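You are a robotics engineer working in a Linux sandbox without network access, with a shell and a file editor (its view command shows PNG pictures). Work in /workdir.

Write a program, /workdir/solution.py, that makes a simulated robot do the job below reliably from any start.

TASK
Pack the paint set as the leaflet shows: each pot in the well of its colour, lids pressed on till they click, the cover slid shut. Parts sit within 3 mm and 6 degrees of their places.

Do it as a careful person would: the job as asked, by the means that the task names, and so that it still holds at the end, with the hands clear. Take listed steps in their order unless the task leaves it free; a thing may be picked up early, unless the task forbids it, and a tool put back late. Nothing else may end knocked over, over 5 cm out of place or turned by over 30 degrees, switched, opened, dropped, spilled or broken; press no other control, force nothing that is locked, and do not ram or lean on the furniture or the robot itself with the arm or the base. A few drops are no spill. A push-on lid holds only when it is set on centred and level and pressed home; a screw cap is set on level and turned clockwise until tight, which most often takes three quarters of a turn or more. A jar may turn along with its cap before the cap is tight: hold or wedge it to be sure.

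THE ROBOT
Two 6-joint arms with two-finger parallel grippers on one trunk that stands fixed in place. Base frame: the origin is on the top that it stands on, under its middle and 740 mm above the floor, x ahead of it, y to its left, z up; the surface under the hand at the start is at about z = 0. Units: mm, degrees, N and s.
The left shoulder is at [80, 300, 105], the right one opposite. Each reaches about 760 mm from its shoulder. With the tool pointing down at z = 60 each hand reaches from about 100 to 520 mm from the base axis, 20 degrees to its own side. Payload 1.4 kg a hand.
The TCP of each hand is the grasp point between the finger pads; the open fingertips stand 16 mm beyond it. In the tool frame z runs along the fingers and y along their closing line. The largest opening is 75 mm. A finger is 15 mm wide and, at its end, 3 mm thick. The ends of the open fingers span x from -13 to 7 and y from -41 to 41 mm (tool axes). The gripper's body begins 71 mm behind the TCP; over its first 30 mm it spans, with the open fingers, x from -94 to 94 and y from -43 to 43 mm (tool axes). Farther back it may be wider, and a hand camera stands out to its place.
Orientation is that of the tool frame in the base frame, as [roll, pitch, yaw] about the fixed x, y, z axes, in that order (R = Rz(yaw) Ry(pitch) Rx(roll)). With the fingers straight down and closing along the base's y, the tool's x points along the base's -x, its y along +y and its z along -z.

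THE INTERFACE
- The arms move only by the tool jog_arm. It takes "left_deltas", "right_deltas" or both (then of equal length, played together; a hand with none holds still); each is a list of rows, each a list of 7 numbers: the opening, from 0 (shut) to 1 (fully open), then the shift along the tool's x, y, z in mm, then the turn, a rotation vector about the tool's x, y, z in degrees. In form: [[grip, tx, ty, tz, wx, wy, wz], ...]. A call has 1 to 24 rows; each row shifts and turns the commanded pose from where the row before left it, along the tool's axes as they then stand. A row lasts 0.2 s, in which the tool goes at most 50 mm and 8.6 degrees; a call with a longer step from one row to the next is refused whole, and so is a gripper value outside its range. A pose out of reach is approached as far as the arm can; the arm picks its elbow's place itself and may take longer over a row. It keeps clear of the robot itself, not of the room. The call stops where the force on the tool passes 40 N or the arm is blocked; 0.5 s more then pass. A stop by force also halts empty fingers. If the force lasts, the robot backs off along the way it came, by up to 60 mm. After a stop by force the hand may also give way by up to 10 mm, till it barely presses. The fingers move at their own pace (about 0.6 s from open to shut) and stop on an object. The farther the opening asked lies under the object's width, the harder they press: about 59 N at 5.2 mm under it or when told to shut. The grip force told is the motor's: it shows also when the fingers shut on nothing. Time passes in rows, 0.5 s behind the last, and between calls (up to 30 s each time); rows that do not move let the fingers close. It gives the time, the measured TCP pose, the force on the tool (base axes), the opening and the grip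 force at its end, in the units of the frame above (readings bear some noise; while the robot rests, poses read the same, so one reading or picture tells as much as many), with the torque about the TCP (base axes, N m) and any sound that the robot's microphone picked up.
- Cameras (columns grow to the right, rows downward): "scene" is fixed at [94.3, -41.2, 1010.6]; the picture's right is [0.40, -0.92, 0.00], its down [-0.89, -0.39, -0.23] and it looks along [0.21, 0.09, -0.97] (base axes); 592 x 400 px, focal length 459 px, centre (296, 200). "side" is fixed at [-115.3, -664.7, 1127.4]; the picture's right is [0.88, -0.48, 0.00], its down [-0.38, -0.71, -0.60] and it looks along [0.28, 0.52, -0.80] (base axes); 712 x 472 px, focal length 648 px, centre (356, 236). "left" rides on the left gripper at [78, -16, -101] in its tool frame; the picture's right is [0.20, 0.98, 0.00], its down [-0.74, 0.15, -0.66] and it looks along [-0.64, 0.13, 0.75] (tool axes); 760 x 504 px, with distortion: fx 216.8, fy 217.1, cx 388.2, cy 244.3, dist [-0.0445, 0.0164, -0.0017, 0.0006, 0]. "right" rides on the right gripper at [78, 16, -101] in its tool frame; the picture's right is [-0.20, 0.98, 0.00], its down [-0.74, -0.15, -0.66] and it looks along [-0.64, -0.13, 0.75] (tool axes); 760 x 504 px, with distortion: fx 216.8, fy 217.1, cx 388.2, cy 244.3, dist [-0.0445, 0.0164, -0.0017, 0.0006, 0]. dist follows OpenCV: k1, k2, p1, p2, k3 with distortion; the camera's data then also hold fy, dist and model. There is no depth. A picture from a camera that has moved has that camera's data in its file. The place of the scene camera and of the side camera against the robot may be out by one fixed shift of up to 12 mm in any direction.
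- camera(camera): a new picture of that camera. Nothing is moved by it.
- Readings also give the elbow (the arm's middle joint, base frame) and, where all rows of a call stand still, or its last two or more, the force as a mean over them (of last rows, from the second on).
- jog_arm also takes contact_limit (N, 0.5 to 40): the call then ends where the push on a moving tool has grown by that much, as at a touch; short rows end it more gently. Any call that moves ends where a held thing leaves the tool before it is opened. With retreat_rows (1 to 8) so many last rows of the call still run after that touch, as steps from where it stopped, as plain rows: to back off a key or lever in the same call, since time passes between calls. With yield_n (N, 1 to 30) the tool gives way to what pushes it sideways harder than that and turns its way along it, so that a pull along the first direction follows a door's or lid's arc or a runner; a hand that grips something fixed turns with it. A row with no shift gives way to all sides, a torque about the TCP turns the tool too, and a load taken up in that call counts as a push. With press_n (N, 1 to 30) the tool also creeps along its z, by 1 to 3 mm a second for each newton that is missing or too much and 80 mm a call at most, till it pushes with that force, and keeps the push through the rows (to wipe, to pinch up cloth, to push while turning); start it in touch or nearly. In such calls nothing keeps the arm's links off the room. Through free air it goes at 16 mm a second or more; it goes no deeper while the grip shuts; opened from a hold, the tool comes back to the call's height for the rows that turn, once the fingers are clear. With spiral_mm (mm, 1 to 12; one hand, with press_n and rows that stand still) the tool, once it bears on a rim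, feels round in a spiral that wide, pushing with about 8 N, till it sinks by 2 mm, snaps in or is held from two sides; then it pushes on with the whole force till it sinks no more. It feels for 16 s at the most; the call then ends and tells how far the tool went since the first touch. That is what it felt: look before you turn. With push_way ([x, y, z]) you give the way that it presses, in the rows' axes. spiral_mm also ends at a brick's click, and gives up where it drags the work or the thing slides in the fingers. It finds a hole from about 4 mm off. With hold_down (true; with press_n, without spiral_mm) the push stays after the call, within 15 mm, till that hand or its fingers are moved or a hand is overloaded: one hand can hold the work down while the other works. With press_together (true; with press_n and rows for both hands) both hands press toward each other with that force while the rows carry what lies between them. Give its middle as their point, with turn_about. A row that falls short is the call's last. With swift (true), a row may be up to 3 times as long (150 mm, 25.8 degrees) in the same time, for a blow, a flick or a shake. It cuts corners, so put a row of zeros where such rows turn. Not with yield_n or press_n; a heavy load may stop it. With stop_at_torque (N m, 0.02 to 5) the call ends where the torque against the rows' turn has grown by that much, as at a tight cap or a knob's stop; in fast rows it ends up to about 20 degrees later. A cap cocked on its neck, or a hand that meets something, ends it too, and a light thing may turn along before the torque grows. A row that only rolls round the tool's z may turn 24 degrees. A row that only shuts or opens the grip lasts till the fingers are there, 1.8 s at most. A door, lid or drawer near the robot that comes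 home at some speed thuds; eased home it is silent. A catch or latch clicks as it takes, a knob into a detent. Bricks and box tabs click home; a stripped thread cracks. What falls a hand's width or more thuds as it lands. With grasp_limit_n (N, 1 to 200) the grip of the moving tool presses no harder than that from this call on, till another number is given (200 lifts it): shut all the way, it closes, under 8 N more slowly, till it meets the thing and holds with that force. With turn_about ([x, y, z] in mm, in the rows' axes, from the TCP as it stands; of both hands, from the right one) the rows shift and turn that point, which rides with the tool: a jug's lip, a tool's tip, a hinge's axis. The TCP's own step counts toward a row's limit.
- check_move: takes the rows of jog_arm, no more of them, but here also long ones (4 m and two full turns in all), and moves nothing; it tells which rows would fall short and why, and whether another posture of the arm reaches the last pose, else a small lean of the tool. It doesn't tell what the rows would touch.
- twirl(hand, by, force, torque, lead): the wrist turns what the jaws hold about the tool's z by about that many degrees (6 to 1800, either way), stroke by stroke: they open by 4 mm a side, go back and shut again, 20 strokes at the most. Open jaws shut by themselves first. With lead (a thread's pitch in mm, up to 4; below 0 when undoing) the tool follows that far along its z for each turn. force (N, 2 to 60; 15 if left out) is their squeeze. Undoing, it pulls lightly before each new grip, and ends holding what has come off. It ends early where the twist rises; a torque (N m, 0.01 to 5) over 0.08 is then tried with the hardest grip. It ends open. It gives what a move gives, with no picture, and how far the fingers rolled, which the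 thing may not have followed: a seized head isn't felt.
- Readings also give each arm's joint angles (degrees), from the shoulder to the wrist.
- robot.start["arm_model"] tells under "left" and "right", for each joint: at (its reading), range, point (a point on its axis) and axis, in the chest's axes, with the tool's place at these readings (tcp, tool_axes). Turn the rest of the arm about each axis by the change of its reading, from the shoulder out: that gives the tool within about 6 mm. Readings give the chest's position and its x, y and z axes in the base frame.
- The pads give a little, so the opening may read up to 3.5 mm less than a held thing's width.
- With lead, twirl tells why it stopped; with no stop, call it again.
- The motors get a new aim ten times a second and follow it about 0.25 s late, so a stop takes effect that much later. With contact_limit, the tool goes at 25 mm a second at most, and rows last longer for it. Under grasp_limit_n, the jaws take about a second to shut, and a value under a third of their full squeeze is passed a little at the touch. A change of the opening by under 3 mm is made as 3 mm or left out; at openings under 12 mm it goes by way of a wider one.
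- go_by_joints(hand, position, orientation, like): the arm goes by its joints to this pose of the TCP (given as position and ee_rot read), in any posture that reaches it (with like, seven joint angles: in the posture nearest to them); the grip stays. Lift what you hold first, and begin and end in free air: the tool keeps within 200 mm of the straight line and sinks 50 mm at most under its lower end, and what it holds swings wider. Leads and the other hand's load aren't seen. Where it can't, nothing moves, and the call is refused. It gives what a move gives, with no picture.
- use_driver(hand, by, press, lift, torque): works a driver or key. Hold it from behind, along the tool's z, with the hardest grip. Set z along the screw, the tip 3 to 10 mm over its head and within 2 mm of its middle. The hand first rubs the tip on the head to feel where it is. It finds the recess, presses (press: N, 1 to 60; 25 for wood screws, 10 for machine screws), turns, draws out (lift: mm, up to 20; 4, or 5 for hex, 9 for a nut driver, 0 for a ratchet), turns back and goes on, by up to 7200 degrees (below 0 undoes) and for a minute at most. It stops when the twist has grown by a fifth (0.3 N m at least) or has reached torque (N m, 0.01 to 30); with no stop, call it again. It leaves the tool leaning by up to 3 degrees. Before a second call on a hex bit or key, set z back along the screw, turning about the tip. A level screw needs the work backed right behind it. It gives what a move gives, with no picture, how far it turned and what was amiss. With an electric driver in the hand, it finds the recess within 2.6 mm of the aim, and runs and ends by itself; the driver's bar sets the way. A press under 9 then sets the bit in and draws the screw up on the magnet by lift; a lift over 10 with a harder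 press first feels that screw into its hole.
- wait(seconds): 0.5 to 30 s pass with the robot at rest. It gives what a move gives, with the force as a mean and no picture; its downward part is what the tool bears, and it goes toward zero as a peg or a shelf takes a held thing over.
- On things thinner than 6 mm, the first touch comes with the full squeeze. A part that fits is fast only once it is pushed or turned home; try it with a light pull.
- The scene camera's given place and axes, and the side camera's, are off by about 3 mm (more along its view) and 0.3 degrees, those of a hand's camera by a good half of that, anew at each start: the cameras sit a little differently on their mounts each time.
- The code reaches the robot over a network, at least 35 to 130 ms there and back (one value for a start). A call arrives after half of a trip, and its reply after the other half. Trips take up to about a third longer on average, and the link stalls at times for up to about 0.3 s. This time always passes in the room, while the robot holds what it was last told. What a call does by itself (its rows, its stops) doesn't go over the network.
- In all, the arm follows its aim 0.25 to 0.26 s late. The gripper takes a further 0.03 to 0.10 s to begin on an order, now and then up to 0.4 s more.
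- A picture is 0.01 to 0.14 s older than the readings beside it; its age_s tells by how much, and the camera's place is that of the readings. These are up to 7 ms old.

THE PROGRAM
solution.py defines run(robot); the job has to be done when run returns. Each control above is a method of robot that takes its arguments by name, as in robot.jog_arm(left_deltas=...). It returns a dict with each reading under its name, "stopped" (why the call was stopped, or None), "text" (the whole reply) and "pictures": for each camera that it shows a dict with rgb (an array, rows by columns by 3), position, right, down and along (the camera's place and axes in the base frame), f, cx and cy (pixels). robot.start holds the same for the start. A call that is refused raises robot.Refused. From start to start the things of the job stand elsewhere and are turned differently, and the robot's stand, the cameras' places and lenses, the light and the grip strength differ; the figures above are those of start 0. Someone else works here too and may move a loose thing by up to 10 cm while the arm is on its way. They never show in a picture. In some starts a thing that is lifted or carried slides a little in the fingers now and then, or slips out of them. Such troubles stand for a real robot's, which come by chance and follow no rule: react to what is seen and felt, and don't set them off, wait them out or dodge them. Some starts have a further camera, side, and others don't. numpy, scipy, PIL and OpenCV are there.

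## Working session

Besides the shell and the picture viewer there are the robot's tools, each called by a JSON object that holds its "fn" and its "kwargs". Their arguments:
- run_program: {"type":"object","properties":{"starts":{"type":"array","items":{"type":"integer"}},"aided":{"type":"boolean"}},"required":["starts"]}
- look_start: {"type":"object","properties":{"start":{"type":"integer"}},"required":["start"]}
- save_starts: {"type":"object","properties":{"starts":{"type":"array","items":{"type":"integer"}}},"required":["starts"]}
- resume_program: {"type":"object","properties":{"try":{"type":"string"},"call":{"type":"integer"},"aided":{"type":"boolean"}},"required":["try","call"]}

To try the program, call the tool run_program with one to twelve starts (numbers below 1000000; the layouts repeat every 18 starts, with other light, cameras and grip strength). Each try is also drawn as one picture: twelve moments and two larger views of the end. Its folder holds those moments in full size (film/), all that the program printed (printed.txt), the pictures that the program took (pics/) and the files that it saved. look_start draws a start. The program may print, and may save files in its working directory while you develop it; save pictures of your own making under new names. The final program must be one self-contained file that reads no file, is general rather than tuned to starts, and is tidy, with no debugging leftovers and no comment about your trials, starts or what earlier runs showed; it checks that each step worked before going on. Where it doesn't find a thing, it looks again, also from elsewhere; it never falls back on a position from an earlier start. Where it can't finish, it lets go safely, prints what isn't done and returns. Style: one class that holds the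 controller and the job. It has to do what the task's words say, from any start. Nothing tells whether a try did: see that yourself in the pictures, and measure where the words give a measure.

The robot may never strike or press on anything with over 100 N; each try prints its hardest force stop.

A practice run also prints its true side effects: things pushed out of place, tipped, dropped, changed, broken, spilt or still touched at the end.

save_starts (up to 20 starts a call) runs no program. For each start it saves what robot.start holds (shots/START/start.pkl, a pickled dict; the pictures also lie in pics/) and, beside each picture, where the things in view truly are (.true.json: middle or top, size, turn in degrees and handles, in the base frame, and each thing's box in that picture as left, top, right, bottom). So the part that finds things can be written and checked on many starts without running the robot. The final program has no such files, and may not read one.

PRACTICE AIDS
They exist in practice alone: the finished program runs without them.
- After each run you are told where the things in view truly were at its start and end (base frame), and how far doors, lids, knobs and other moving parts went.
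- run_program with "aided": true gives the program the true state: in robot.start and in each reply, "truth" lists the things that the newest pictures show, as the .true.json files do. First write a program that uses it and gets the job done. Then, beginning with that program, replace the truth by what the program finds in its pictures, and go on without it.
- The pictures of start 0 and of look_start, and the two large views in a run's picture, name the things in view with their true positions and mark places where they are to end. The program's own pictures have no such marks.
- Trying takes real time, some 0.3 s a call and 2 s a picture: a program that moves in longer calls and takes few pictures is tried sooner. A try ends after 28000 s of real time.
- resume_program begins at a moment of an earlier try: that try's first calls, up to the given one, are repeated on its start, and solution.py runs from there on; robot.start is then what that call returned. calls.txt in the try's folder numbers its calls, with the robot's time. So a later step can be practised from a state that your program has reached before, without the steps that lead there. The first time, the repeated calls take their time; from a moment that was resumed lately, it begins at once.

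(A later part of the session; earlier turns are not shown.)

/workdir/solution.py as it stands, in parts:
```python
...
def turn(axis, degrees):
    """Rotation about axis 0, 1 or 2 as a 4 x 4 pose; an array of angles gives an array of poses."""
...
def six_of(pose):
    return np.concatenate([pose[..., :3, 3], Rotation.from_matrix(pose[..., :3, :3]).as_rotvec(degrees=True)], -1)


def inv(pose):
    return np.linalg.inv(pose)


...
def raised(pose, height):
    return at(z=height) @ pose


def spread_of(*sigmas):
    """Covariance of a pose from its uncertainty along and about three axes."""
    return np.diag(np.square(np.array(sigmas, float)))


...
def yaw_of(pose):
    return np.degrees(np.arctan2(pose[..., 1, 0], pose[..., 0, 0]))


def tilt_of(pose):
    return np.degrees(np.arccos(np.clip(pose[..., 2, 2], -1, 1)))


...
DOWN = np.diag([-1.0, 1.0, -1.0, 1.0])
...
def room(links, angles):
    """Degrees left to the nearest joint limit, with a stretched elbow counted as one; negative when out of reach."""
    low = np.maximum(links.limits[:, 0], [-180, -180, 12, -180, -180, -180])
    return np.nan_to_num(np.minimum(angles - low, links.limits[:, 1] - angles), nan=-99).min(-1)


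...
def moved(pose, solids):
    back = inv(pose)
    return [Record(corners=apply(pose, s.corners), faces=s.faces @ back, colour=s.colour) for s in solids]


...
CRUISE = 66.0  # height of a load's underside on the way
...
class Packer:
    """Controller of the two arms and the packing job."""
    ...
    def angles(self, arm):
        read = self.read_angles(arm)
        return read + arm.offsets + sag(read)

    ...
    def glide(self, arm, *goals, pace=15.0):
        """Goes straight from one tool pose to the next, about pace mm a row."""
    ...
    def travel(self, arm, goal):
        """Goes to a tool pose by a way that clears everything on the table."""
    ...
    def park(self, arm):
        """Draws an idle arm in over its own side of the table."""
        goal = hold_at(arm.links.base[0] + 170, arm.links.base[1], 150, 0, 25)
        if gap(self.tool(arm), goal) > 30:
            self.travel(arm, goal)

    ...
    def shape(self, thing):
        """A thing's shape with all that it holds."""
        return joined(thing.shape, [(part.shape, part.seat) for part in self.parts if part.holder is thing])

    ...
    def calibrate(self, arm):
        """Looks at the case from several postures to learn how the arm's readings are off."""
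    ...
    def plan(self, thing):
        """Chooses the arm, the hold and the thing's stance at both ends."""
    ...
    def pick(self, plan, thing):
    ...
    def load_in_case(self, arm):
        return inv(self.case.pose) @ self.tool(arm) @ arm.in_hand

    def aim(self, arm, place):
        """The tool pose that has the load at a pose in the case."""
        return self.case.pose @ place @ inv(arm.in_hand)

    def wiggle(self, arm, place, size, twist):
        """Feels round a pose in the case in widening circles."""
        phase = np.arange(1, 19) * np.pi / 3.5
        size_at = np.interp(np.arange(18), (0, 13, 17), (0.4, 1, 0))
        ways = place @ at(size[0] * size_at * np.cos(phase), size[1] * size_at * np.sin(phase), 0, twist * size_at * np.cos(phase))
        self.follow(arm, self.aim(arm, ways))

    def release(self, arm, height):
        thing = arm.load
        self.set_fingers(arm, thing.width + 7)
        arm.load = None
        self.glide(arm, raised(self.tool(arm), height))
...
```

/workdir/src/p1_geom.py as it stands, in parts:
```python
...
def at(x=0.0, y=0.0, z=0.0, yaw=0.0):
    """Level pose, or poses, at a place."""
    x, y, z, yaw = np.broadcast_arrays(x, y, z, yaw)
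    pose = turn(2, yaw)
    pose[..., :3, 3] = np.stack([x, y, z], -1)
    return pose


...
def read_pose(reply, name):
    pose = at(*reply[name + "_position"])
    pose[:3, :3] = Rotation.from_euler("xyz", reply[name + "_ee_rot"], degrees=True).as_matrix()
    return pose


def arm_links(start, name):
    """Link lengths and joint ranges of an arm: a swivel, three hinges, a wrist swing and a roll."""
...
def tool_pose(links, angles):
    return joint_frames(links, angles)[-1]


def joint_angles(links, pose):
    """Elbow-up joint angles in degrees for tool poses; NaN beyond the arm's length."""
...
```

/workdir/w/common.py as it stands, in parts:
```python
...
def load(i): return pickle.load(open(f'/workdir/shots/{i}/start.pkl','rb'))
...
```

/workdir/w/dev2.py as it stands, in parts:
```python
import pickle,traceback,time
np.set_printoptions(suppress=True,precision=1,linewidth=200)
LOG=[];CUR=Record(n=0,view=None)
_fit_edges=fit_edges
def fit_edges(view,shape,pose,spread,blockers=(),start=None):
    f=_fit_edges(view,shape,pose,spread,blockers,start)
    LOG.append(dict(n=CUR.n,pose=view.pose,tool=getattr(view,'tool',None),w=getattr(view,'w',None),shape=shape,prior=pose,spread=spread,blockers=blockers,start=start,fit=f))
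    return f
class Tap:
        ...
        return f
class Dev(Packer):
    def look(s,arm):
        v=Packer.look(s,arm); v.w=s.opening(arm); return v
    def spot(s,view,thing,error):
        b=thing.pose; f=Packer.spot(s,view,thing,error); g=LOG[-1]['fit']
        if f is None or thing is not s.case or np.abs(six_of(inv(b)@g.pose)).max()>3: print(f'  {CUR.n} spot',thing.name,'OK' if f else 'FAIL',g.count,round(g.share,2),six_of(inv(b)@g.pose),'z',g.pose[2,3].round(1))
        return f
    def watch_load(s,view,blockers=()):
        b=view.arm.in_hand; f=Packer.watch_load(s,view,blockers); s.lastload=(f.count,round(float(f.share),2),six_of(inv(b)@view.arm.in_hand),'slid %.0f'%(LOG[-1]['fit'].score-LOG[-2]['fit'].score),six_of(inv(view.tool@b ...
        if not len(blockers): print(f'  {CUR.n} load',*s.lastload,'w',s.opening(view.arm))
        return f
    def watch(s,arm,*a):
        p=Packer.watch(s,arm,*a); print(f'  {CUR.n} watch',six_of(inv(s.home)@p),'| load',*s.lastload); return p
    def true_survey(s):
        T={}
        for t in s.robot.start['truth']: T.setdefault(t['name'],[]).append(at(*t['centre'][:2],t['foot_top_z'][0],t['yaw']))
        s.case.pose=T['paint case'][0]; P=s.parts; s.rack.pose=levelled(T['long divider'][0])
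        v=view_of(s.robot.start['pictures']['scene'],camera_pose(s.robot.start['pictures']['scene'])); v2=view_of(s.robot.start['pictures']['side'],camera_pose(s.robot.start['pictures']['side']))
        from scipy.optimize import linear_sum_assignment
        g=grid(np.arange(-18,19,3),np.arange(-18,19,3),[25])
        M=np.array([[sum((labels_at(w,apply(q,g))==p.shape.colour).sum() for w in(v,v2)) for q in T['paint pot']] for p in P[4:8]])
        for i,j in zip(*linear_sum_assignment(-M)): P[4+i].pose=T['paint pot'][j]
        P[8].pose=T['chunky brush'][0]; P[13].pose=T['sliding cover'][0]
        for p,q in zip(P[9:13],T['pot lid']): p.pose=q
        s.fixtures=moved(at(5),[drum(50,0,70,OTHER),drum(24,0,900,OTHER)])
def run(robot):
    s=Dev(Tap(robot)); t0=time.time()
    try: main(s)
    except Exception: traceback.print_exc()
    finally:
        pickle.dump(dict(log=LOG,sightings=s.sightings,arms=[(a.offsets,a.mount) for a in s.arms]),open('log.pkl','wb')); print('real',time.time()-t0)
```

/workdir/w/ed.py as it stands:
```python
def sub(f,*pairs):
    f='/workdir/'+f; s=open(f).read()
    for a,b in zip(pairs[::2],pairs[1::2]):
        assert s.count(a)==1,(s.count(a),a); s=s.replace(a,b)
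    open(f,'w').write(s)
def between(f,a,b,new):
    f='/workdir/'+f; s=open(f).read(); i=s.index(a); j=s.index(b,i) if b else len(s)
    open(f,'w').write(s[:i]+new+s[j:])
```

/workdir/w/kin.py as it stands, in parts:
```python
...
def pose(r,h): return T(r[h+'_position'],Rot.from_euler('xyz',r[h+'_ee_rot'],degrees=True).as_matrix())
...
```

View /workdir/w/m.png

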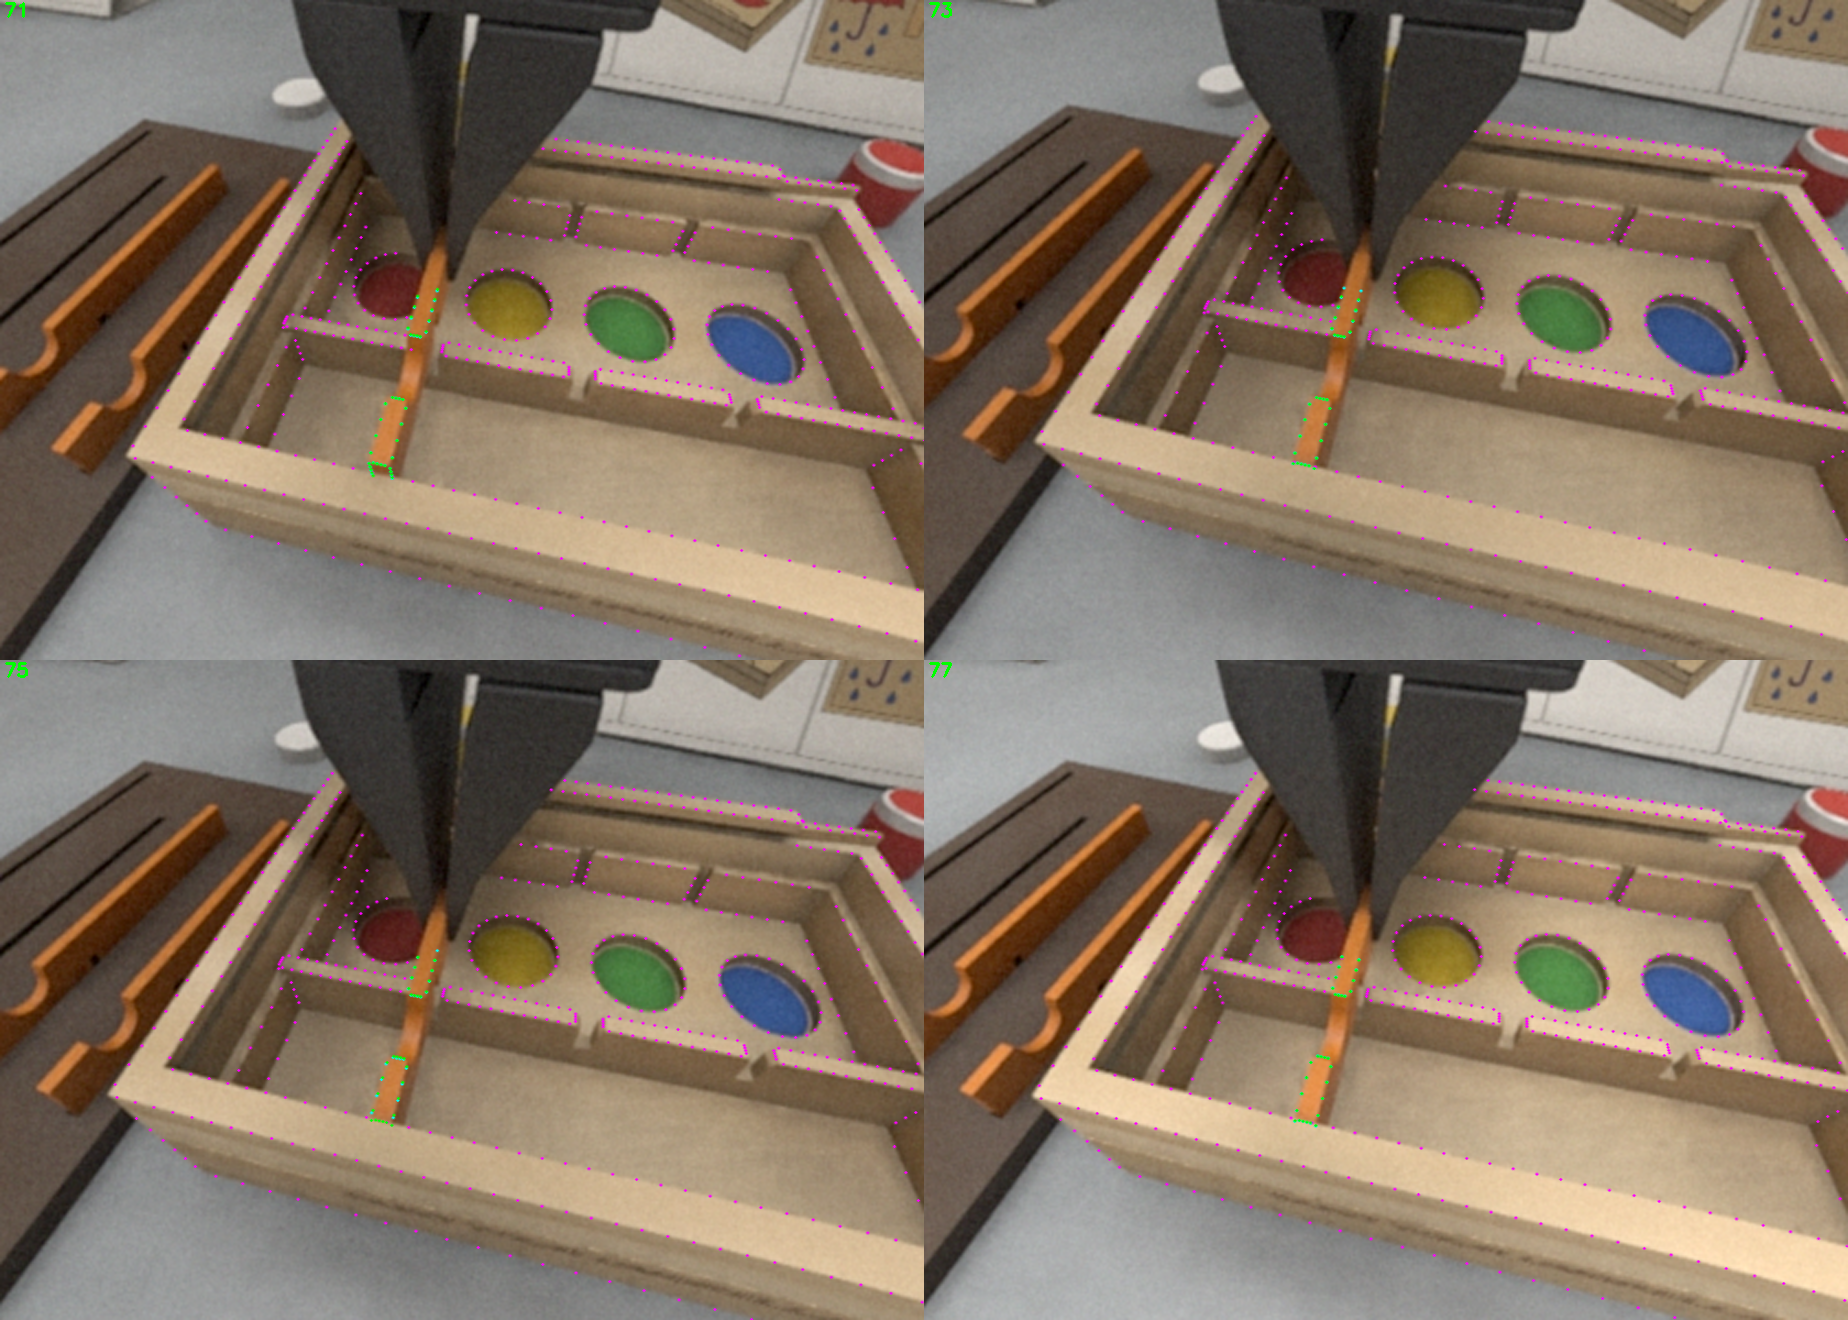

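```bash
cd /workdir; ls -la runs/00[2357]*/ runs/008*/ | grep -v png | head -50; cat w/dev.py | head -40; python - <<'E'
import json
d=json.load(open('/workdir/shots/0/pics/000_scene.true.json'))
for t in d['things']: print({k:v for k,v in t.items() if k not in('box',)})
E
```

```text
runs/002_start7/:
total 12
drwxr-xr-x  3 agent agent 4096 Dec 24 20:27 .
drwxr-xr-x 16 agent agent 4096 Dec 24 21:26 ..
drwxr-xr-x  2 agent agent 4096 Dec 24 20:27 pics

runs/003_start0/:
total 23460
drwxr-xr-x  4 agent agent     4096 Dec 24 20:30 .
drwxr-xr-x 16 agent agent     4096 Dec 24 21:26 ..
-rw-r--r--  1 agent agent      663 Jan  1  1970 calls.txt
drwxr-xr-x  2 agent agent     4096 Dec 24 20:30 film
-rw-r--r--  1 agent agent 22458867 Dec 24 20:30 log.pkl
drwxr-xr-x  2 agent agent     4096 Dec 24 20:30 pics
-rw-r--r--  1 agent agent     2876 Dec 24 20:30 printed.txt
-rw-r--r--  1 agent agent     2113 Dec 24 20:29 solution.py

runs/005_start12/:
total 1256
drwxr-xr-x  4 agent agent    4096 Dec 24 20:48 .
drwxr-xr-x 16 agent agent    4096 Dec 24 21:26 ..
-rw-r--r--  1 agent agent     640 Jan  1  1970 calls.txt
drwxr-xr-x  2 agent agent    4096 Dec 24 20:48 film
drwxr-xr-x  2 agent agent    4096 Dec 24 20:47 pics
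-rw-r--r--  1 agent agent    5275 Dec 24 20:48 printed.txt
-rw-r--r--  1 agent agent    6532 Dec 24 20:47 solution.py

runs/007_start0/:
total 54508
drwxr-xr-x  4 agent agent     4096 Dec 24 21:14 .
drwxr-xr-x 16 agent agent     4096 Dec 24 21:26 ..
-rw-r--r--  1 agent agent     4164 Jan  1  1970 calls.txt
drwxr-xr-x  2 agent agent     4096 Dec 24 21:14 film
-rw-r--r--  1 agent agent 54061685 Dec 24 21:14 log.pkl
drwxr-xr-x  2 agent agent     4096 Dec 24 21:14 pics
-rw-r--r--  1 agent agent     1975 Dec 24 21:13 printed.txt
-rw-r--r--  1 agent agent    36107 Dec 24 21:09 solution.py

runs/008_start0/:
total 3308
drwxr-xr-x  4 agent agent    4096 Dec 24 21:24 .
drwxr-xr-x 16 agent agent    4096 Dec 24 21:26 ..
-rw-r--r--  1 agent agent     965 Jan  1  1970 calls.txt
drwxr-xr-x  2 agent agent    4096 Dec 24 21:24 film
-rw-r--r--  1 agent agent 1641911 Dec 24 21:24 log.pkl
drwxr-xr-x  2 agent agent    4096 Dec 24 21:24 pics
-rw-r--r--  1 agent agent    1921 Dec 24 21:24 printed.txt
-rw-r--r--  1 agent agent   52729 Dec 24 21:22 solution.py
import pickle, time
class Dev:
    def __init__(s,robot):
        s.r=robot; s.last=robot.start; s.log=[]
        s.k={h:Kin(robot.start,h) for h in('left','right')}
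        s.cmd={h:pose(robot.start,h) for h in s.k}; s.g={h:1. for h in s.k}
        s.truth={}
        s.note(robot.start)
    def note(s,r):
        for t in r.get('truth',[]) if isinstance(r.get('truth',[]),list) else r['truth']['things']:
            s.truth[(t['name'],tuple(t['centre']))]=t
    def things(s,n): return [t for t in s.truth.values() if t['name']==n]
    def path(s,A,B,step=40,turn=8):
        rv=rvec(A[:3,:3].T@B[:3,:3]); d=B[:3,3]-A[:3,3]
        n=int(max(1,np.ceil(np.linalg.norm(d)/step),np.ceil(np.degrees(np.linalg.norm(rv))/turn)))
        return [T(A[:3,3]+d*k/n,A[:3,:3]@rot(rv*k/n)) for k in range(1,n+1)]
    def ok(s,h,Ms,m=3):
        q=joints(s.last,h)
        for M in Ms:
            q,g=s.k[h].ik(M,q)
            if not g or s.k[h].margin(q)<m: return False
        return True
    def play(s,h,Ms,**kw):
        for i in range(0,len(Ms),24):
            rows=[];A=s.cmd[h]
            for M in Ms[i:i+24]:
                D=inv(A)@M; rows.append([float(x) for x in (s.g[h],*D[:3,3],*np.degrees(rvec(D[:3,:3])))]); A=M
            s.last=s.r.jog_arm(**{h+'_deltas':rows},**kw); s.cmd[h]=A
            s.log.append(dict(kind='move',h=h,cmd=A,r={k:v for k,v in s.last.items() if k!='pictures'}))
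            if s.last['stopped'] or 'short' in s.last['text']: print('!!',s.last['stopped'],[l for l in s.last['text'].split('\n') if 'short' in l])
        return s.last
    def move(s,h,M,**kw):
        Ms=s.path(s.cmd[h],M)
        if not s.ok(h,Ms): return None
        return s.play(h,Ms,**kw)
    def jmove(s,h,M):
        k=s.k[h]; q0,_=k.ik(s.cmd[h],joints(s.last,h))
        for d in (0,1.5,-1.5):
            q1,g=k.ik(M,np.r_[q0[:5],d])
            if g and k.margin(q1)>3: break
{'name': 'paint case', 'centre': [318.0, 82.0, 26.0], 'size': [190.0, 130.0, 53.0], 'yaw': -85.0, 'tilt': 0, 'foot_top_z': [0.0, 53.0]}
{'name': 'long divider', 'centre': [300.0, 312.0, 14.0], 'size': [175.0, 4.0, 22.0], 'yaw': 0.0, 'tilt': 0, 'foot_top_z': [3.0, 25.0]}
{'name': 'short divider', 'centre': [300.0, 277.0, 14.0], 'size': [115.0, 4.0, 22.0], 'yaw': 0.0, 'tilt': 0, 'foot_top_z': [3.0, 25.0]}
{'name': 'short divider', 'centre': [300.0, 242.0, 14.0], 'size': [115.0, 4.0, 22.0], 'yaw': 0.0, 'tilt': 0, 'foot_top_z': [3.0, 25.0]}
{'name': 'short divider', 'centre': [300.0, 207.0, 14.0], 'size': [115.0, 4.0, 22.0], 'yaw': 0.0, 'tilt': 0, 'foot_top_z': [3.0, 25.0]}
{'name': 'paint pot', 'centre': [446.0, -49.0, 16.0], 'size': [30.0, 30.0, 32.0], 'yaw': 110.0, 'tilt': 0, 'foot_top_z': [0.0, 32.0]}
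{'name': 'paint pot', 'centre': [462.0, 154.0, 16.0], 'size': [30.0, 30.0, 32.0], 'yaw': 57.0, 'tilt': 0, 'foot_top_z': [0.0, 32.0]}
{'name': 'paint pot', 'centre': [353.0, -139.0, 16.0], 'size': [30.0, 30.0, 32.0], 'yaw': 165.0, 'tilt': 0, 'foot_top_z': [0.0, 32.0]}
{'name': 'paint pot', 'centre': [113.0, 81.0, 16.0], 'size': [30.0, 30.0, 32.0], 'yaw': 134.0, 'tilt': 0, 'foot_top_z': [0.0, 32.0]}
{'name': 'chunky brush', 'centre': [263.0, -71.0, 6.0], 'size': [152.0, 12.0, 12.0], 'yaw': 15.0, 'tilt': 0, 'foot_top_z': [0.0, 12.0]}
{'name': 'sliding cover', 'centre': [267.0, -298.0, 10.0], 'size': [186.0, 122.0, 20.0], 'yaw': -83.0, 'tilt': 0, 'foot_top_z': [0.0, 20.0]}
{'name': 'pot lid', 'centre': [448.0, 254.0, 6.0], 'size': [32.0, 32.0, 11.0], 'yaw': 48.0, 'tilt': 0, 'foot_top_z': [0.0, 11.0]}
{'name': 'pot lid', 'centre': [59.0, -71.0, 6.0], 'size': [32.0, 32.0, 11.0], 'yaw': -174.0, 'tilt': 0, 'foot_top_z': [0.0, 11.0]}
{'name': 'pot lid', 'centre': [225.0, -152.0, 6.0], 'size': [32.0, 32.0, 11.0], 'yaw': 53.0, 'tilt': 0, 'foot_top_z': [0.0, 11.0]}
{'name': 'pot lid', 'centre': [128.0, 14.0, 6.0], 'size': [32.0, 32.0, 11.0], 'yaw': 124.0, 'tilt': 0, 'foot_top_z': [0.0, 11.0]}
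{'name': 'umbrella piece', 'centre': [363.0, -506.0, 141.0], 'size': [56.0, 57.0, 25.0], 'yaw': -70.0, 'tilt': 0, 'foot_top_z': [128.0, 153.0]}
```

```bash
cd /workdir/w; cat > k1.py <<'E'
from lib import *
S=load(0)
for f in ['../runs/003_start0/log.pkl','../runs/005_start12/log.pkl']:
    L=pickle.load(open(f,'rb'))
    if isinstance(L,dict): print(L.keys()); L=L.get('log',L)
    M=[e for e in L if isinstance(e,dict) and e.get('kind')=='move']
    print(f,len(L),len(M))
    X=[];Y=[]
    for e in M:
        h=e['h'];lk=arm_links(S,h);r=e['r']
        if r['stopped']: continue
        P=read_pose(r,h);q=joint_angles(lk,P);qc=joint_angles(lk,e['cmd'])
        T=tool_pose(lk,q+np.eye(6)*.01); J=np.column_stack([(T[:,:3,3]-P[:3,3])/1000,Rotation.from_matrix(T[:,:3,:3]@P[:3,:3].T).as_rotvec()])/np.radians(.01)
        tau=J@np.r_[r[h+'_force'],r[h+'_wrist_torque']]
        X.append(qc-q);Y.append(tau)
    X=np.array(X);Y=np.array(Y);ok=np.isfinite(X).all(1)&(np.abs(X)<8).all(1);X=X[ok];Y=Y[ok]
    for j in range(6):
        a=np.polyfit(X[:,j],Y[:,j],1);print(j+1,a.round(3),np.std(Y[:,j]-np.polyval(a,X[:,j])).round(3),X[:,j].min().round(2),X[:,j].max().round(2))
E
python k1.py
```

```text
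../runs/003_start0/log.pkl 20 0Traceback (most recent call last):
  File "/workdir/w/k1.py", line 16, in <module>
    X=np.array(X);Y=np.array(Y);ok=np.isfinite(X).all(1)&(np.abs(X)<8).all(1);X=X[ok];Y=Y[ok]
                                   ~~~~~~~~~~~~~~~~~~^^^
    return umr_all(a, axis, dtype, out, keepdims)
numpy.exceptions.AxisError: axis 1 is out of bounds for array of dimension 1
```

```bash
cd /workdir/w; python - <<'E'
from ed import *
sub('w/dev2.py',"import pickle,traceback,time","import pickle,traceback,time,zlib,base64",
"LOG=[];CUR","LOG=[];MOVES=[];STATES={};CUR",
"class Dev(Packer):\n","""class Dev(Packer):
    def drive(s,arm,path,**o):
        r=Packer.drive(s,arm,path,**o); MOVES.append(dict(n=CUR.n,h=arm.name,cmd=arm.command,ok=r,o=o,r={k:v for k,v in s.reply.items() if k not in('pictures','truth')})); return r
    def mark(s,tag):
        d={k:v for k,v in s.__dict__.items() if k!='robot'}; d['reply']={k:v for k,v in s.reply.items() if k not in('pictures','truth')}
        STATES[CUR.n]=zlib.compress(pickle.dumps(d)); print('# mark',CUR.n,tag)
""")
between('w/dev2.py',"def run(robot):",None,'''def run(robot):
    t0=time.time()
    if 'STATE' in globals():
        s=Dev.__new__(Dev); s.__dict__.update(pickle.loads(zlib.decompress(base64.b64decode(STATE[1])))); s.robot=Tap(robot); CUR.n=STATE[0]; s.resumed=True
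    else: s=Dev(Tap(robot)); s.resumed=False
    try: main(s)
    except Exception: traceback.print_exc()
    finally:
        pickle.dump(dict(log=LOG,moves=MOVES,states=STATES,sightings=s.sightings,arms=[(a.offsets,a.mount) for a in s.arms]),open('log.pkl','wb')); print('real',time.time()-t0)
''')
E
cat > mk.sh <<'E'
#!/bin/sh
# mk.sh exp.py [run call]
cd /workdir; cat src/p[0-9]*.py w/dev2.py w/$1 > solution.py
if [ -n "$2" ]; then python - "$2" "$3" >> solution.py <<'P'
import sys,glob,pickle,base64
r=glob.glob('/workdir/runs/'+sys.argv[1]+'*')[0]; n=int(sys.argv[2])
print('STATE=(%d,%r)'%(n,base64.b64encode(pickle.load(open(r+'/log.pkl','rb'))['states'][n])))
P
fi
python -c "import ast;ast.parse(open('/workdir/solution.py').read())"
E
cat > exp7.py <<'E'
def main(s):
    if not s.resumed:
        s.true_survey()
        for arm in s.arms:
            s.calibrate(arm); print(arm.name,arm.offsets,arm.mount[:3,3]); s.park(arm)
    for thing in s.parts[:13]:
        if thing.holder is s.case: continue
        s.mark(thing.name)
        try: plan=s.plan(thing)
        except RuntimeError as e: print(e); continue
        arm=plan.arm; home=s.home=plan.home
        print('==',thing.name,arm.name,'lean',tilt_of(plan.hold@DOWN).round(),'home yaw',yaw_of(home).round())
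        for o in s.arms:
            if o is not arm: s.park(o)
        s.pick(plan,thing)
        z=home[2,3]; up=lambda h,yaw=0: raised(home@turn(2,yaw),h-z)
        F=lambda: (s.reply[arm.name+'_force'],six_of(inv(home)@s.load_in_case(arm)))
        if thing.kind=='divider':
            tw=14 if thing is s.parts[0] else 20
            tw=max((tw,-tw),key=lambda t:room(arm.links,joint_angles(arm.links,s.aim(arm,up(CRUISE,t)))))
            s.travel(arm,s.aim(arm,up(CRUISE,tw))); s.watch(arm,6)
            s.glide(arm,s.aim(arm,up(57,tw)),s.aim(arm,up(37,tw)),s.aim(arm,up(37)),pace=10); s.watch(arm)
            s.glide(arm,s.aim(arm,up(33)),s.aim(arm,up(24)),pace=4); print('  read',*F())
            for d in (17,10,3,-6):
                s.glide(arm,s.aim(arm,up(d)),pace=4); print('  push',d,*F())
            p=s.watch(arm)
            if p[2,3]>z+3: s.wiggle(arm,up(0),(0,2),0.7); p=s.watch(arm)
            if p[2,3]>z+3: raise RuntimeError('stuck')
            s.drive(arm,[s.angles(arm)])
        else:
            touch={'pot':10,'brush':21,'lid':39}[thing.kind]
            s.travel(arm,s.aim(arm,up(CRUISE))); s.watch(arm,6)
            s.glide(arm,s.aim(arm,up(touch+5))); s.watch(arm)
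            s.glide(arm,s.aim(arm,up(z-2)),pace=4); print('  read',*F()); p=s.watch(arm)
            if thing.kind!='brush' and p[2,3]>z+1.5: s.wiggle(arm,up(z-6),(2,2),0); p=s.watch(arm)
            if thing.kind=='lid':
                for d in(15,30,45,60):
                    s.glide(arm,s.aim(arm,up(z-d)),pace=20); print('  press',d,*F())
                    if 'click' in s.reply['text']: break
                s.drive(arm,[s.angles(arm)]); s.watch(arm)
        s.release(arm,CRUISE-z)
        v=s.look(arm); thing.holder,thing.seat=s.case,home; s.spot(v,s.case,4); thing.holder=None
        f=fit_edges(v,thing.shape,s.case.pose@home,spread_of(2,2,2,1,1,1),moved(s.case.pose,s.shape(s.case).solids)); print('  RESULT',f.count,round(f.share,2),six_of(inv(s.case.pose@home)@f.pose))
        thing.holder=s.case
    s.mark('end')
E
./mk.sh exp7.py
```

```text
(no output)
```

{"fn": "run_program", "kwargs": {"starts": [0], "aided": true}}

```text
start 0: the program ran to its end; ended at 121 s after 80 calls; force stops 0; side effects: paints cross is still touched; picture: runs/010_start0/film.png
truly, at the start (base frame, mm): paint case middle [318.0, 82.0, 26.0], turned -85.0 degrees; long divider middle [300.0, 312.0, 14.0], turned 0.0 degrees; short divider middle [300.0, 277.0, 14.0], turned 0.0 degrees; short divider middle [300.0, 242.0, 14.0], turned 0.0 degrees; short divider middle [300.0, 207.0, 14.0], turned 0.0 degrees; paint pot middle [446.0, -49.0, 16.0], turned 110.0 degrees; paint pot middle [462.0, 154.0, 16.0], turned 57.0 degrees; paint pot middle [353.0, -139.0, 16.0], turned 165.0 degrees; paint pot middle [113.0, 81.0, 16.0], turned 134.0 degrees; chunky brush middle [263.0, -71.0, 6.0], turned 15.0 degrees; sliding cover middle [267.0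, -298.0, 10.0], turned -83.0 degrees; pot lid middle [448.0, 254.0, 6.0], turned 48.0 degrees; pot lid middle [59.0, -71.0, 6.0], turned -174.0 degrees; pot lid middle [225.0, -152.0, 6.0], turned 53.0 degrees; pot lid middle [128.0, 14.0, 6.0], turned 124.0 degrees; umbrella piece middle [363.0, -506.0, 141.0], turned -70.0 degrees
truly, at the end (base frame, mm): paint case middle [318.0, 82.0, 26.0], turned -85.0 degrees; long divider middle [302.0, 81.0, 21.0], turned -84.0 degrees; short divider middle [313.0, 126.0, 39.0], turned 6.0 degrees; short divider middle [300.0, 242.0, 14.0], turned 0.0 degrees; short divider middle [300.0, 207.0, 14.0], turned 0.0 degrees; paint pot middle [446.0, -49.0, 16.0], turned 110.0 degrees; paint pot middle [462.0, 154.0, 16.0], turned 57.0 degrees; paint pot middle [353.0, -139.0, 16.0], turned 165.0 degrees; paint pot middle [113.0, 81.0, 16.0], turned 134.0 degrees; chunky brush middle [263.0, -71.0, 6.0], turned 15.0 degrees; sliding cover middle [267.0, -298.0, 10.0], turned -83.0 degrees; pot lid middle [448.0, 254.0, 6.0], turned 48.0 degrees; pot lid middle [59.0, -71.0, 6.0], turned -174.0 degrees; pot lid middle [225.0, -152.0, 6.0], turned 53.0 degrees; pot lid middle [128.0, 14.0, 6.0], turned 124.0 degrees; large raindrop piece middle [247.0, -505.0, 141.0], turned -105.0 degrees
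.8]
# mark 38 long divider
== long divider left lean 0.0 home yaw 0.0
  40 spot rack OK 560 0.97 [-7.3 -0.  -1.7  1.2  0.8 -0.3] z -1.7
  42 spot rack OK 469 0.94 [ 1.1 -2.   0.5  0.1 -0.3 -0.3] z -1.3
  46 load 46 0.9 [ 0.1  0.7  0.5  0.   0.1 -0.1] slid 5 [ 0.7  0.3  3.3 -0.  -1.6 -0.3] w 3.0
  48 spot case OK 512 0.91 [ 3.9  2.5  0.3 -0.4  0.1 -1.1] z 0.3
  48 watch [ -3.   -4.6  53.5   0.1  -0.3 -13.2] | load 46 0.92 [-0.1 -0.  -0.5 -0.  -0.1 -0.1] slid 4 [ 1.5 -0.3  1.4 -0.1 -0.4 -0.1]
  50 watch [-0.6 -3.6 26.  -0.5  0.3 -0.2] | load 46 0.87 [ 1.  -0.4 -0.3 -0.  -0.1 -0. ] slid 6 [ 2.1 -0.6  1.8 -0.1 -0.6 -0. ]
  read [2.1, -1.5, 6.7] [-0.3 -1.1 17.1 -0.1  0.1 -0.1]
  push 17 [1.7, -1.9, 8.8] [-0.1 -1.  16.  -0.2  0.  -0.3]
  push 10 [3.1, -3.2, 15.5] [-0.2 -0.9 15.4  0.  -0.1 -0.2]
  push 3 [0.8, -1.3, 15.5] [ 0.  -0.9 13.6  0.3 -0.5 -0.1]
  push -6 [1.2, -1.2, 11.8] [-0.9 -0.7 -3.   0.1 -0.1  0. ]
  56 watch [ 0.6  0.1 -1.6 -0.1  0.1  0.1] | load 44 0.97 [ 1.5  0.   0.3 -0.   0.   0.1] slid 12 [ 1.5  0.   0.3 -0.   0.   0.1]
  RESULT 72 1.0 [ 0.1  0.  -0.5 -0.2  0.   0.2]
# mark 60 short divider 1
== short divider 1 left lean 6.0 home yaw 90.0
  62 spot rack OK 381 0.97 [ 0.1  1.8  1.  -0.2 -0.2  0.5] z -0.3
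  64 spot rack OK 375 0.9 [-0.2 -2.  -0.4  0.1  0.1 -0.3] z -0.8
  68 load 49 0.95 [ 0.1  0.4  0.3 -0.1 -0.  -0.2] slid 1 [ 0.   0.2  1.3 -0.1 -0.5 -0.2] w 3.0
  70 watch [  0.2  -1.4  55.9  -0.4   0.3 -19.7] | load 48 0.92 [ 0.2 -0.5  0.1 -0.2 -0.1  0. ] slid -1 [ 0.6 -0.5  0.6 -0.  -0.8 -0.1]
  72 watch [-0.1  0.5 24.5 -0.1  0.  -0.5] | load 35 0.95 [-0.3  0.5  0.   0.  -0.1 -0.2] slid 0 [ 0.2  0.4  0.5  0.  -1.1 -0.3]
  read [1.9, -0.7, 8.1] [-0.9  0.2 18.5 -0.  -0.  -0.2]
  push 17 [0.1, 0.0, 10.5] [-0.7  0.2 17.8 -0.1  0.1  0. ]
  push 10 [1.8, -1.5, 14.6] [-0.9 -0.3 17.2 -0.6 -0.5 -0. ]
  push 3 [-0.6, -0.1, 18.8] [-0.8 -0.5 16.6 -0.8 -0.7 -0.1]
  push -6 [-0.4, 1.3, 24.4] [-0.4 -0.1 15.7 -1.1 -0.9  0.1]
  78 watch [ 0.2  0.5 18.3 -1.2 -1.   0.3] | load 25 1.0 [ 0.3 -0.1  0.2 -0.  -0.   0.1] slid -2 [ 1.3 -0.1  0.6 -0.  -1.8 -0.1]
  80 watch [ 0.2  0.2 17.7 -1.2 -1.   0.3] | load 25 1.0 [-0.  -0.   0.  -0.  -0.1  0. ] slid 0 [ 0.8 -0.1  0.9 -0.  -1.8 -0.2]
Traceback (most recent call last):
  File "solution.py", line 984, in run
    try: main(s)
         ~~~~^^^
  File "solution.py", line 1015, in main
    if p[2,3]>z+3: raise RuntimeError('stuck')
                   ^^^^^^^^^^^^^^^^^^^^^^^^^^^
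RuntimeError: stuck
real 132.09490585327148
```

```bash
cd /workdir/w; cat > k1.py <<'E'
from lib import *
S=load(0)
X=[];Y=[];N=[]
for f in sys.argv[1:]:
  for e in pickle.load(open(glob.glob(f'../runs/{f}*')[0]+'/log.pkl','rb'))['moves']:
        h=e['h'];lk=arm_links(S,h);r=e['r']
        if not e['ok']: continue
        P=read_pose(r,h);q=joint_angles(lk,P);qc=joint_angles(lk,e['cmd'])
        T=tool_pose(lk,q+np.eye(6)*.01); J=np.column_stack([(T[:,:3,3]-P[:3,3])/1000,Rotation.from_matrix(T[:,:3,:3]@P[:3,:3].T).as_rotvec()])/np.radians(.01)
        tau=J@np.r_[r[h+'_force'],r[h+'_wrist_torque']]
        X.append(qc-q);Y.append(tau);N.append(e['n'])
X=np.array(X);Y=np.array(Y)
for j in range(6):
    a=np.polyfit(X[:,j],Y[:,j],1);print(j+1,a.round(3),np.std(Y[:,j]-np.polyval(a,X[:,j])).round(3),X[:,j].min().round(2),X[:,j].max().round(2))
for n,x,y in list(zip(N,X,Y))[-12:]: print(n,x,y)
E
python k1.py 010; python show.py 010 70,78 4 "(300,100,530,330)"
```

```text
1 [-0.62 -0.01] 0.169 -0.51 0.31
2 [-1.3  -0.26] 1.122 -1.13 4.39
3 [-1.45 -0.19] 0.786 -1.37 3.78
4 [ 0.03 -0.01] 0.842 -5.88 1.24
5 [ 0.07 -0.02] 0.13 -0.75 0.71
6 [-0.17 -0.04] 0.101 -0.64 0.73
61 [ 0.07 -0.57 -0.07  0.12  0.34  0.46] [-0.21 -0.27 -1.6  -1.17 -0.11 -0.01]
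63 [-0.27  0.24  0.44 -0.24  0.65  0.19] [ 0.08 -0.55 -0.65 -0.02  0.04 -0.07]
65 [-0.29  0.43  0.33 -0.22  0.46 -0.35] [ 0.3  -0.38 -0.44  0.03  0.1   0.01]
67 [ 0.02 -0.61 -1.35  1.24 -0.01 -0.02] [ 0.01  0.61  0.56 -0.15 -0.01  0.  ]
69 [-0.38  0.58 -0.92  0.73  0.21  0.22] [ 0.07  0.61  1.95  1.29  0.1  -0.15]
71 [-0.03 -0.83  0.21  0.95  0.44  0.73] [-0.11 -0.44 -1.38 -0.99 -0.1   0.09]
73 [ 0.07  1.23  1.16 -1.39  0.05  0.1 ] [ 0.11 -2.09 -2.11 -0.01 -0.19 -0.02]
74 [ 0.02  1.59  2.19 -2.81  0.26  0.22] [-0.01 -3.02 -2.4   0.17 -0.02 -0.04]
75 [ 0.05  2.7   2.4  -3.41  0.28 -0.03] [-0.   -4.22 -3.97 -0.27 -0.17  0.12]
76 [ 0.08  3.42  3.04 -4.5   0.26 -0.04] [-0.05 -5.63 -4.44  0.1  -0.09  0.08]
77 [-0.09  4.39  3.78 -5.88  0.38 -0.04] [ 0.32 -7.1  -5.47  0.39 -0.    0.  ]
79 [-0.22  4.11  1.96 -3.98  0.57  0.47] [ 0.34 -4.92 -2.59  1.21  0.21 -0.21]
```

View /workdir/w/m.png

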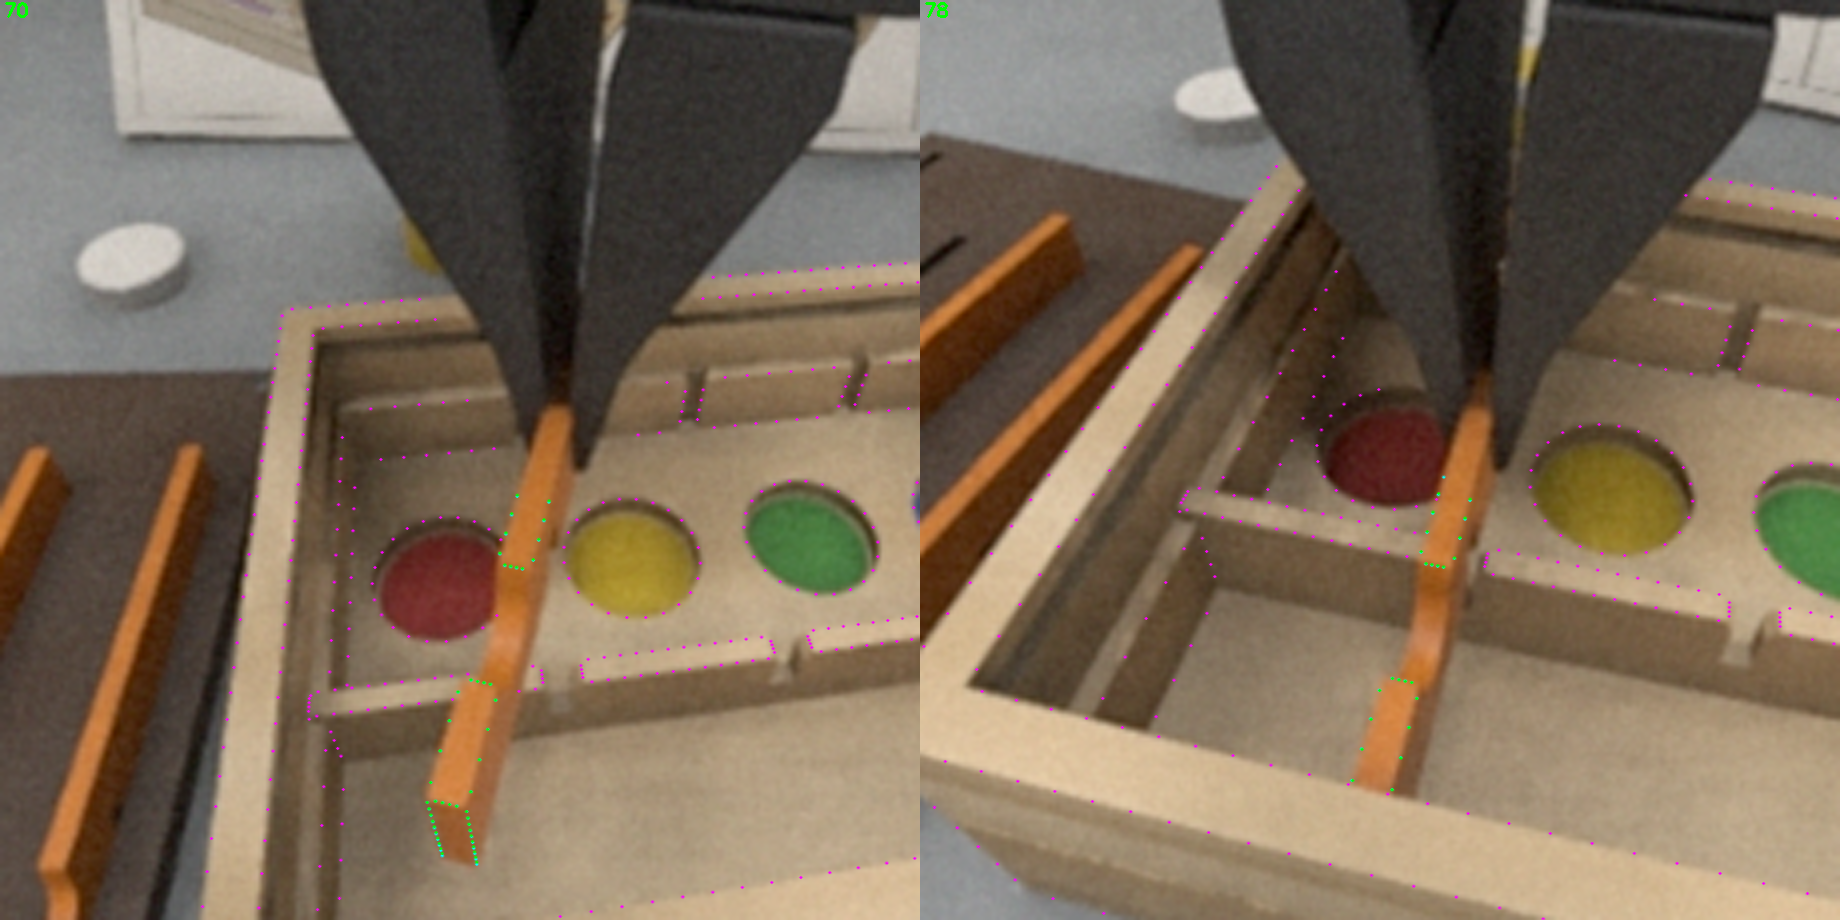

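```bash
cd /workdir/w; cat > exp8.py <<'E'
def main(s):
        thing=s.parts[1]; plan=s.plan(thing)
        arm=plan.arm; home=s.home=plan.home
        s.pick(plan,thing)
        z=home[2,3]; up=lambda h,yaw=0: raised(home@turn(2,yaw),h-z)
        F=lambda: (s.reply[arm.name+'_force'],np.round(s.reply[arm.name+'_wrist_torque'],2).tolist(),six_of(inv(home)@s.load_in_case(arm)))
        tw=20
        tw=max((tw,-tw),key=lambda t:room(arm.links,joint_angles(arm.links,s.aim(arm,up(CRUISE,t)))))
        s.travel(arm,s.aim(arm,up(CRUISE,tw))); s.watch(arm,6)
        s.glide(arm,s.aim(arm,up(57,tw)),s.aim(arm,up(37,tw)),s.aim(arm,up(37)),pace=10); s.watch(arm); s.mark('above')
        s.glide(arm,s.aim(arm,up(33)),s.aim(arm,up(24)),pace=4); print('  read',*F())
        for a in (4,8,12):
            for way in ((0,1,0),(0,0,.3),(1,0,0)):
                for sg in (1,-1):
                    d=np.array(way)*a*sg
                    s.glide(arm,s.aim(arm,up(22)@at(d[0],d[1],0,d[2])),pace=4); print(d,*F())
                    if s.load_in_case(arm)[2,3]<24.5: s.watch(arm); return
            s.watch(arm)
E
./mk.sh exp8.py 010 60
```

```text
(no output)
```

{"fn": "resume_program", "kwargs": {"try": "010_start0", "call": 60}}

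```text
start 0: the program ran to its end; ended at 116 s after 22 calls; force stops 0; side effects: paints cross is still touched; picture: runs/011_start0/film.png
truly, at the start (base frame, mm): paint case middle [318.0, 82.0, 26.0], turned -85.0 degrees; long divider middle [300.0, 312.0, 14.0], turned 0.0 degrees; short divider middle [300.0, 277.0, 14.0], turned 0.0 degrees; short divider middle [300.0, 242.0, 14.0], turned 0.0 degrees; short divider middle [300.0, 207.0, 14.0], turned 0.0 degrees; paint pot middle [446.0, -49.0, 16.0], turned 110.0 degrees; paint pot middle [462.0, 154.0, 16.0], turned 57.0 degrees; paint pot middle [353.0, -139.0, 16.0], turned 165.0 degrees; paint pot middle [113.0, 81.0, 16.0], turned 134.0 degrees; chunky brush middle [263.0, -71.0, 6.0], turned 15.0 degrees; sliding cover middle [267.0, -298.0, 10.0], turned -83.0 degrees; pot lid middle [448.0, 254.0, 6.0], turned 48.0 degrees; pot lid middle [59.0, -71.0, 6.0], turned -174.0 degrees; pot lid middle [225.0, -152.0, 6.0], turned 53.0 degrees; pot lid middle [128.0, 14.0, 6.0], turned 124.0 degrees; umbrella piece middle [363.0, -506.0, 141.0], turned -70.0 degrees
truly, at the end (base frame, mm): paint case middle [317.0, 84.0, 26.0], turned -84.0 degrees; long divider middle [301.0, 82.0, 21.0], turned -84.0 degrees; short divider middle [313.0, 127.0, 31.0], turned 6.0 degrees; short divider middle [300.0, 242.0, 14.0], turned 0.0 degrees; short divider middle [300.0, 207.0, 14.0], turned 0.0 degrees; paint pot middle [446.0, -49.0, 16.0], turned 110.0 degrees; paint pot middle [462.0, 154.0, 16.0], turned 57.0 degrees; paint pot middle [353.0, -139.0, 16.0], turned 165.0 degrees; paint pot middle [113.0, 81.0, 16.0], turned 134.0 degrees; chunky brush middle [263.0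, -71.0, 6.0], turned 15.0 degrees; sliding cover middle [267.0, -298.0, 10.0], turned -83.0 degrees; pot lid middle [448.0, 254.0, 6.0], turned 48.0 degrees; pot lid middle [59.0, -71.0, 6.0], turned -174.0 degrees; pot lid middle [225.0, -152.0, 6.0], turned 53.0 degrees; pot lid middle [128.0, 14.0, 6.0], turned 124.0 degrees; large raindrop piece middle [247.0, -505.0, 141.0], turned -105.0 degrees
  62 spot rack OK 383 0.97 [ 0.2  2.2  0.8 -0.1 -0.2  0.5] z -0.4
  64 spot rack OK 373 0.91 [-0.3 -1.9 -0.2  0.   0.1 -0.3] z -0.7
  68 load 49 0.89 [ 0.2  0.3  0.2 -0.1 -0.  -0.1] slid 1 [ 0.3  0.2  0.9 -0.  -0.5 -0.1] w 3.0
  70 watch [ -0.5  -1.8  56.2  -0.4   0.4 -19.7] | load 48 0.89 [ 0.2 -0.2  0.1 -0.2 -0.1  0.1] slid -0 [ 0.6 -0.2  0.7 -0.  -1.  -0.1]
  72 watch [-0.1  0.9 24.5  0.   0.  -0.3] | load 35 0.98 [-0.2  0.1  0.  -0.1 -0.1 -0.1] slid 0 [ 0.3  0.1  0.7 -0.1 -1.2 -0.3]
# mark 72 above
  read [0.7, -1.2, 5.6] [0.13, -0.03, -0.01] [-0.   0.4 17.6 -0.  -0.1  0. ]
[0 4 0] [2.0, -2.7, 6.5] [0.12, -0.18, 0.12] [ 0.2  0.9 17.5 -0.9 -0.3  0. ]
[ 0 -4  0] [-5.6, 3.8, 2.4] [-0.01, -0.18, -0.07] [-0.8 -1.3 17.9  0.1  0.   0. ]
[0.  0.  1.2] [2.5, -3.1, 10.3] [0.11, -0.07, -0.13] [ 0.2  0.1 17.6 -0.1  0.   0.6]
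[-0.  -0.  -1.2] [3.1, -2.0, 8.3] [0.17, -0.17, 0.31] [-0.  -0.3 17.7 -0.2  0.  -0.1]
[4 0 0] [-5.5, 0.5, 4.8] [0.11, -0.29, 0.07] [ 0.7  0.6 17.4 -0.1  0.   0. ]
[-4  0  0] [4.9, -2.0, 7.3] [0.01, 0.03, -0.09] [-0.7 -1.2 17.6 -0.4 -0.8  0.1]
  80 watch [ 0.1 -0.  18.4 -0.5 -0.8  0.5] | load 25 1.0 [-0.1 -0.2 -0.  -0.  -0.1  0. ] slid 0 [ 0.9 -0.2  0.3 -0.  -1.6 -0.2]
[0 8 0] [-0.3, -1.6, 1.7] [0.12, 0.05, 0.09] [ 1.   3.   9.9 -1.2 -0.2  0.1]
  82 spot case OK 590 0.96 [-3.1  0.9 -0.4 -0.1  0.   0.2] z -2.0
  82 watch [ 0.2 -0.1 10.3 -1.2 -0.4 -0.1] | load 23 1.0 [ 0.   0.   0.1 -0.  -0.   0. ] slid 0 [ 0.8  0.   0.6 -0.  -1.6 -0.2]
real 54.19967484474182
```

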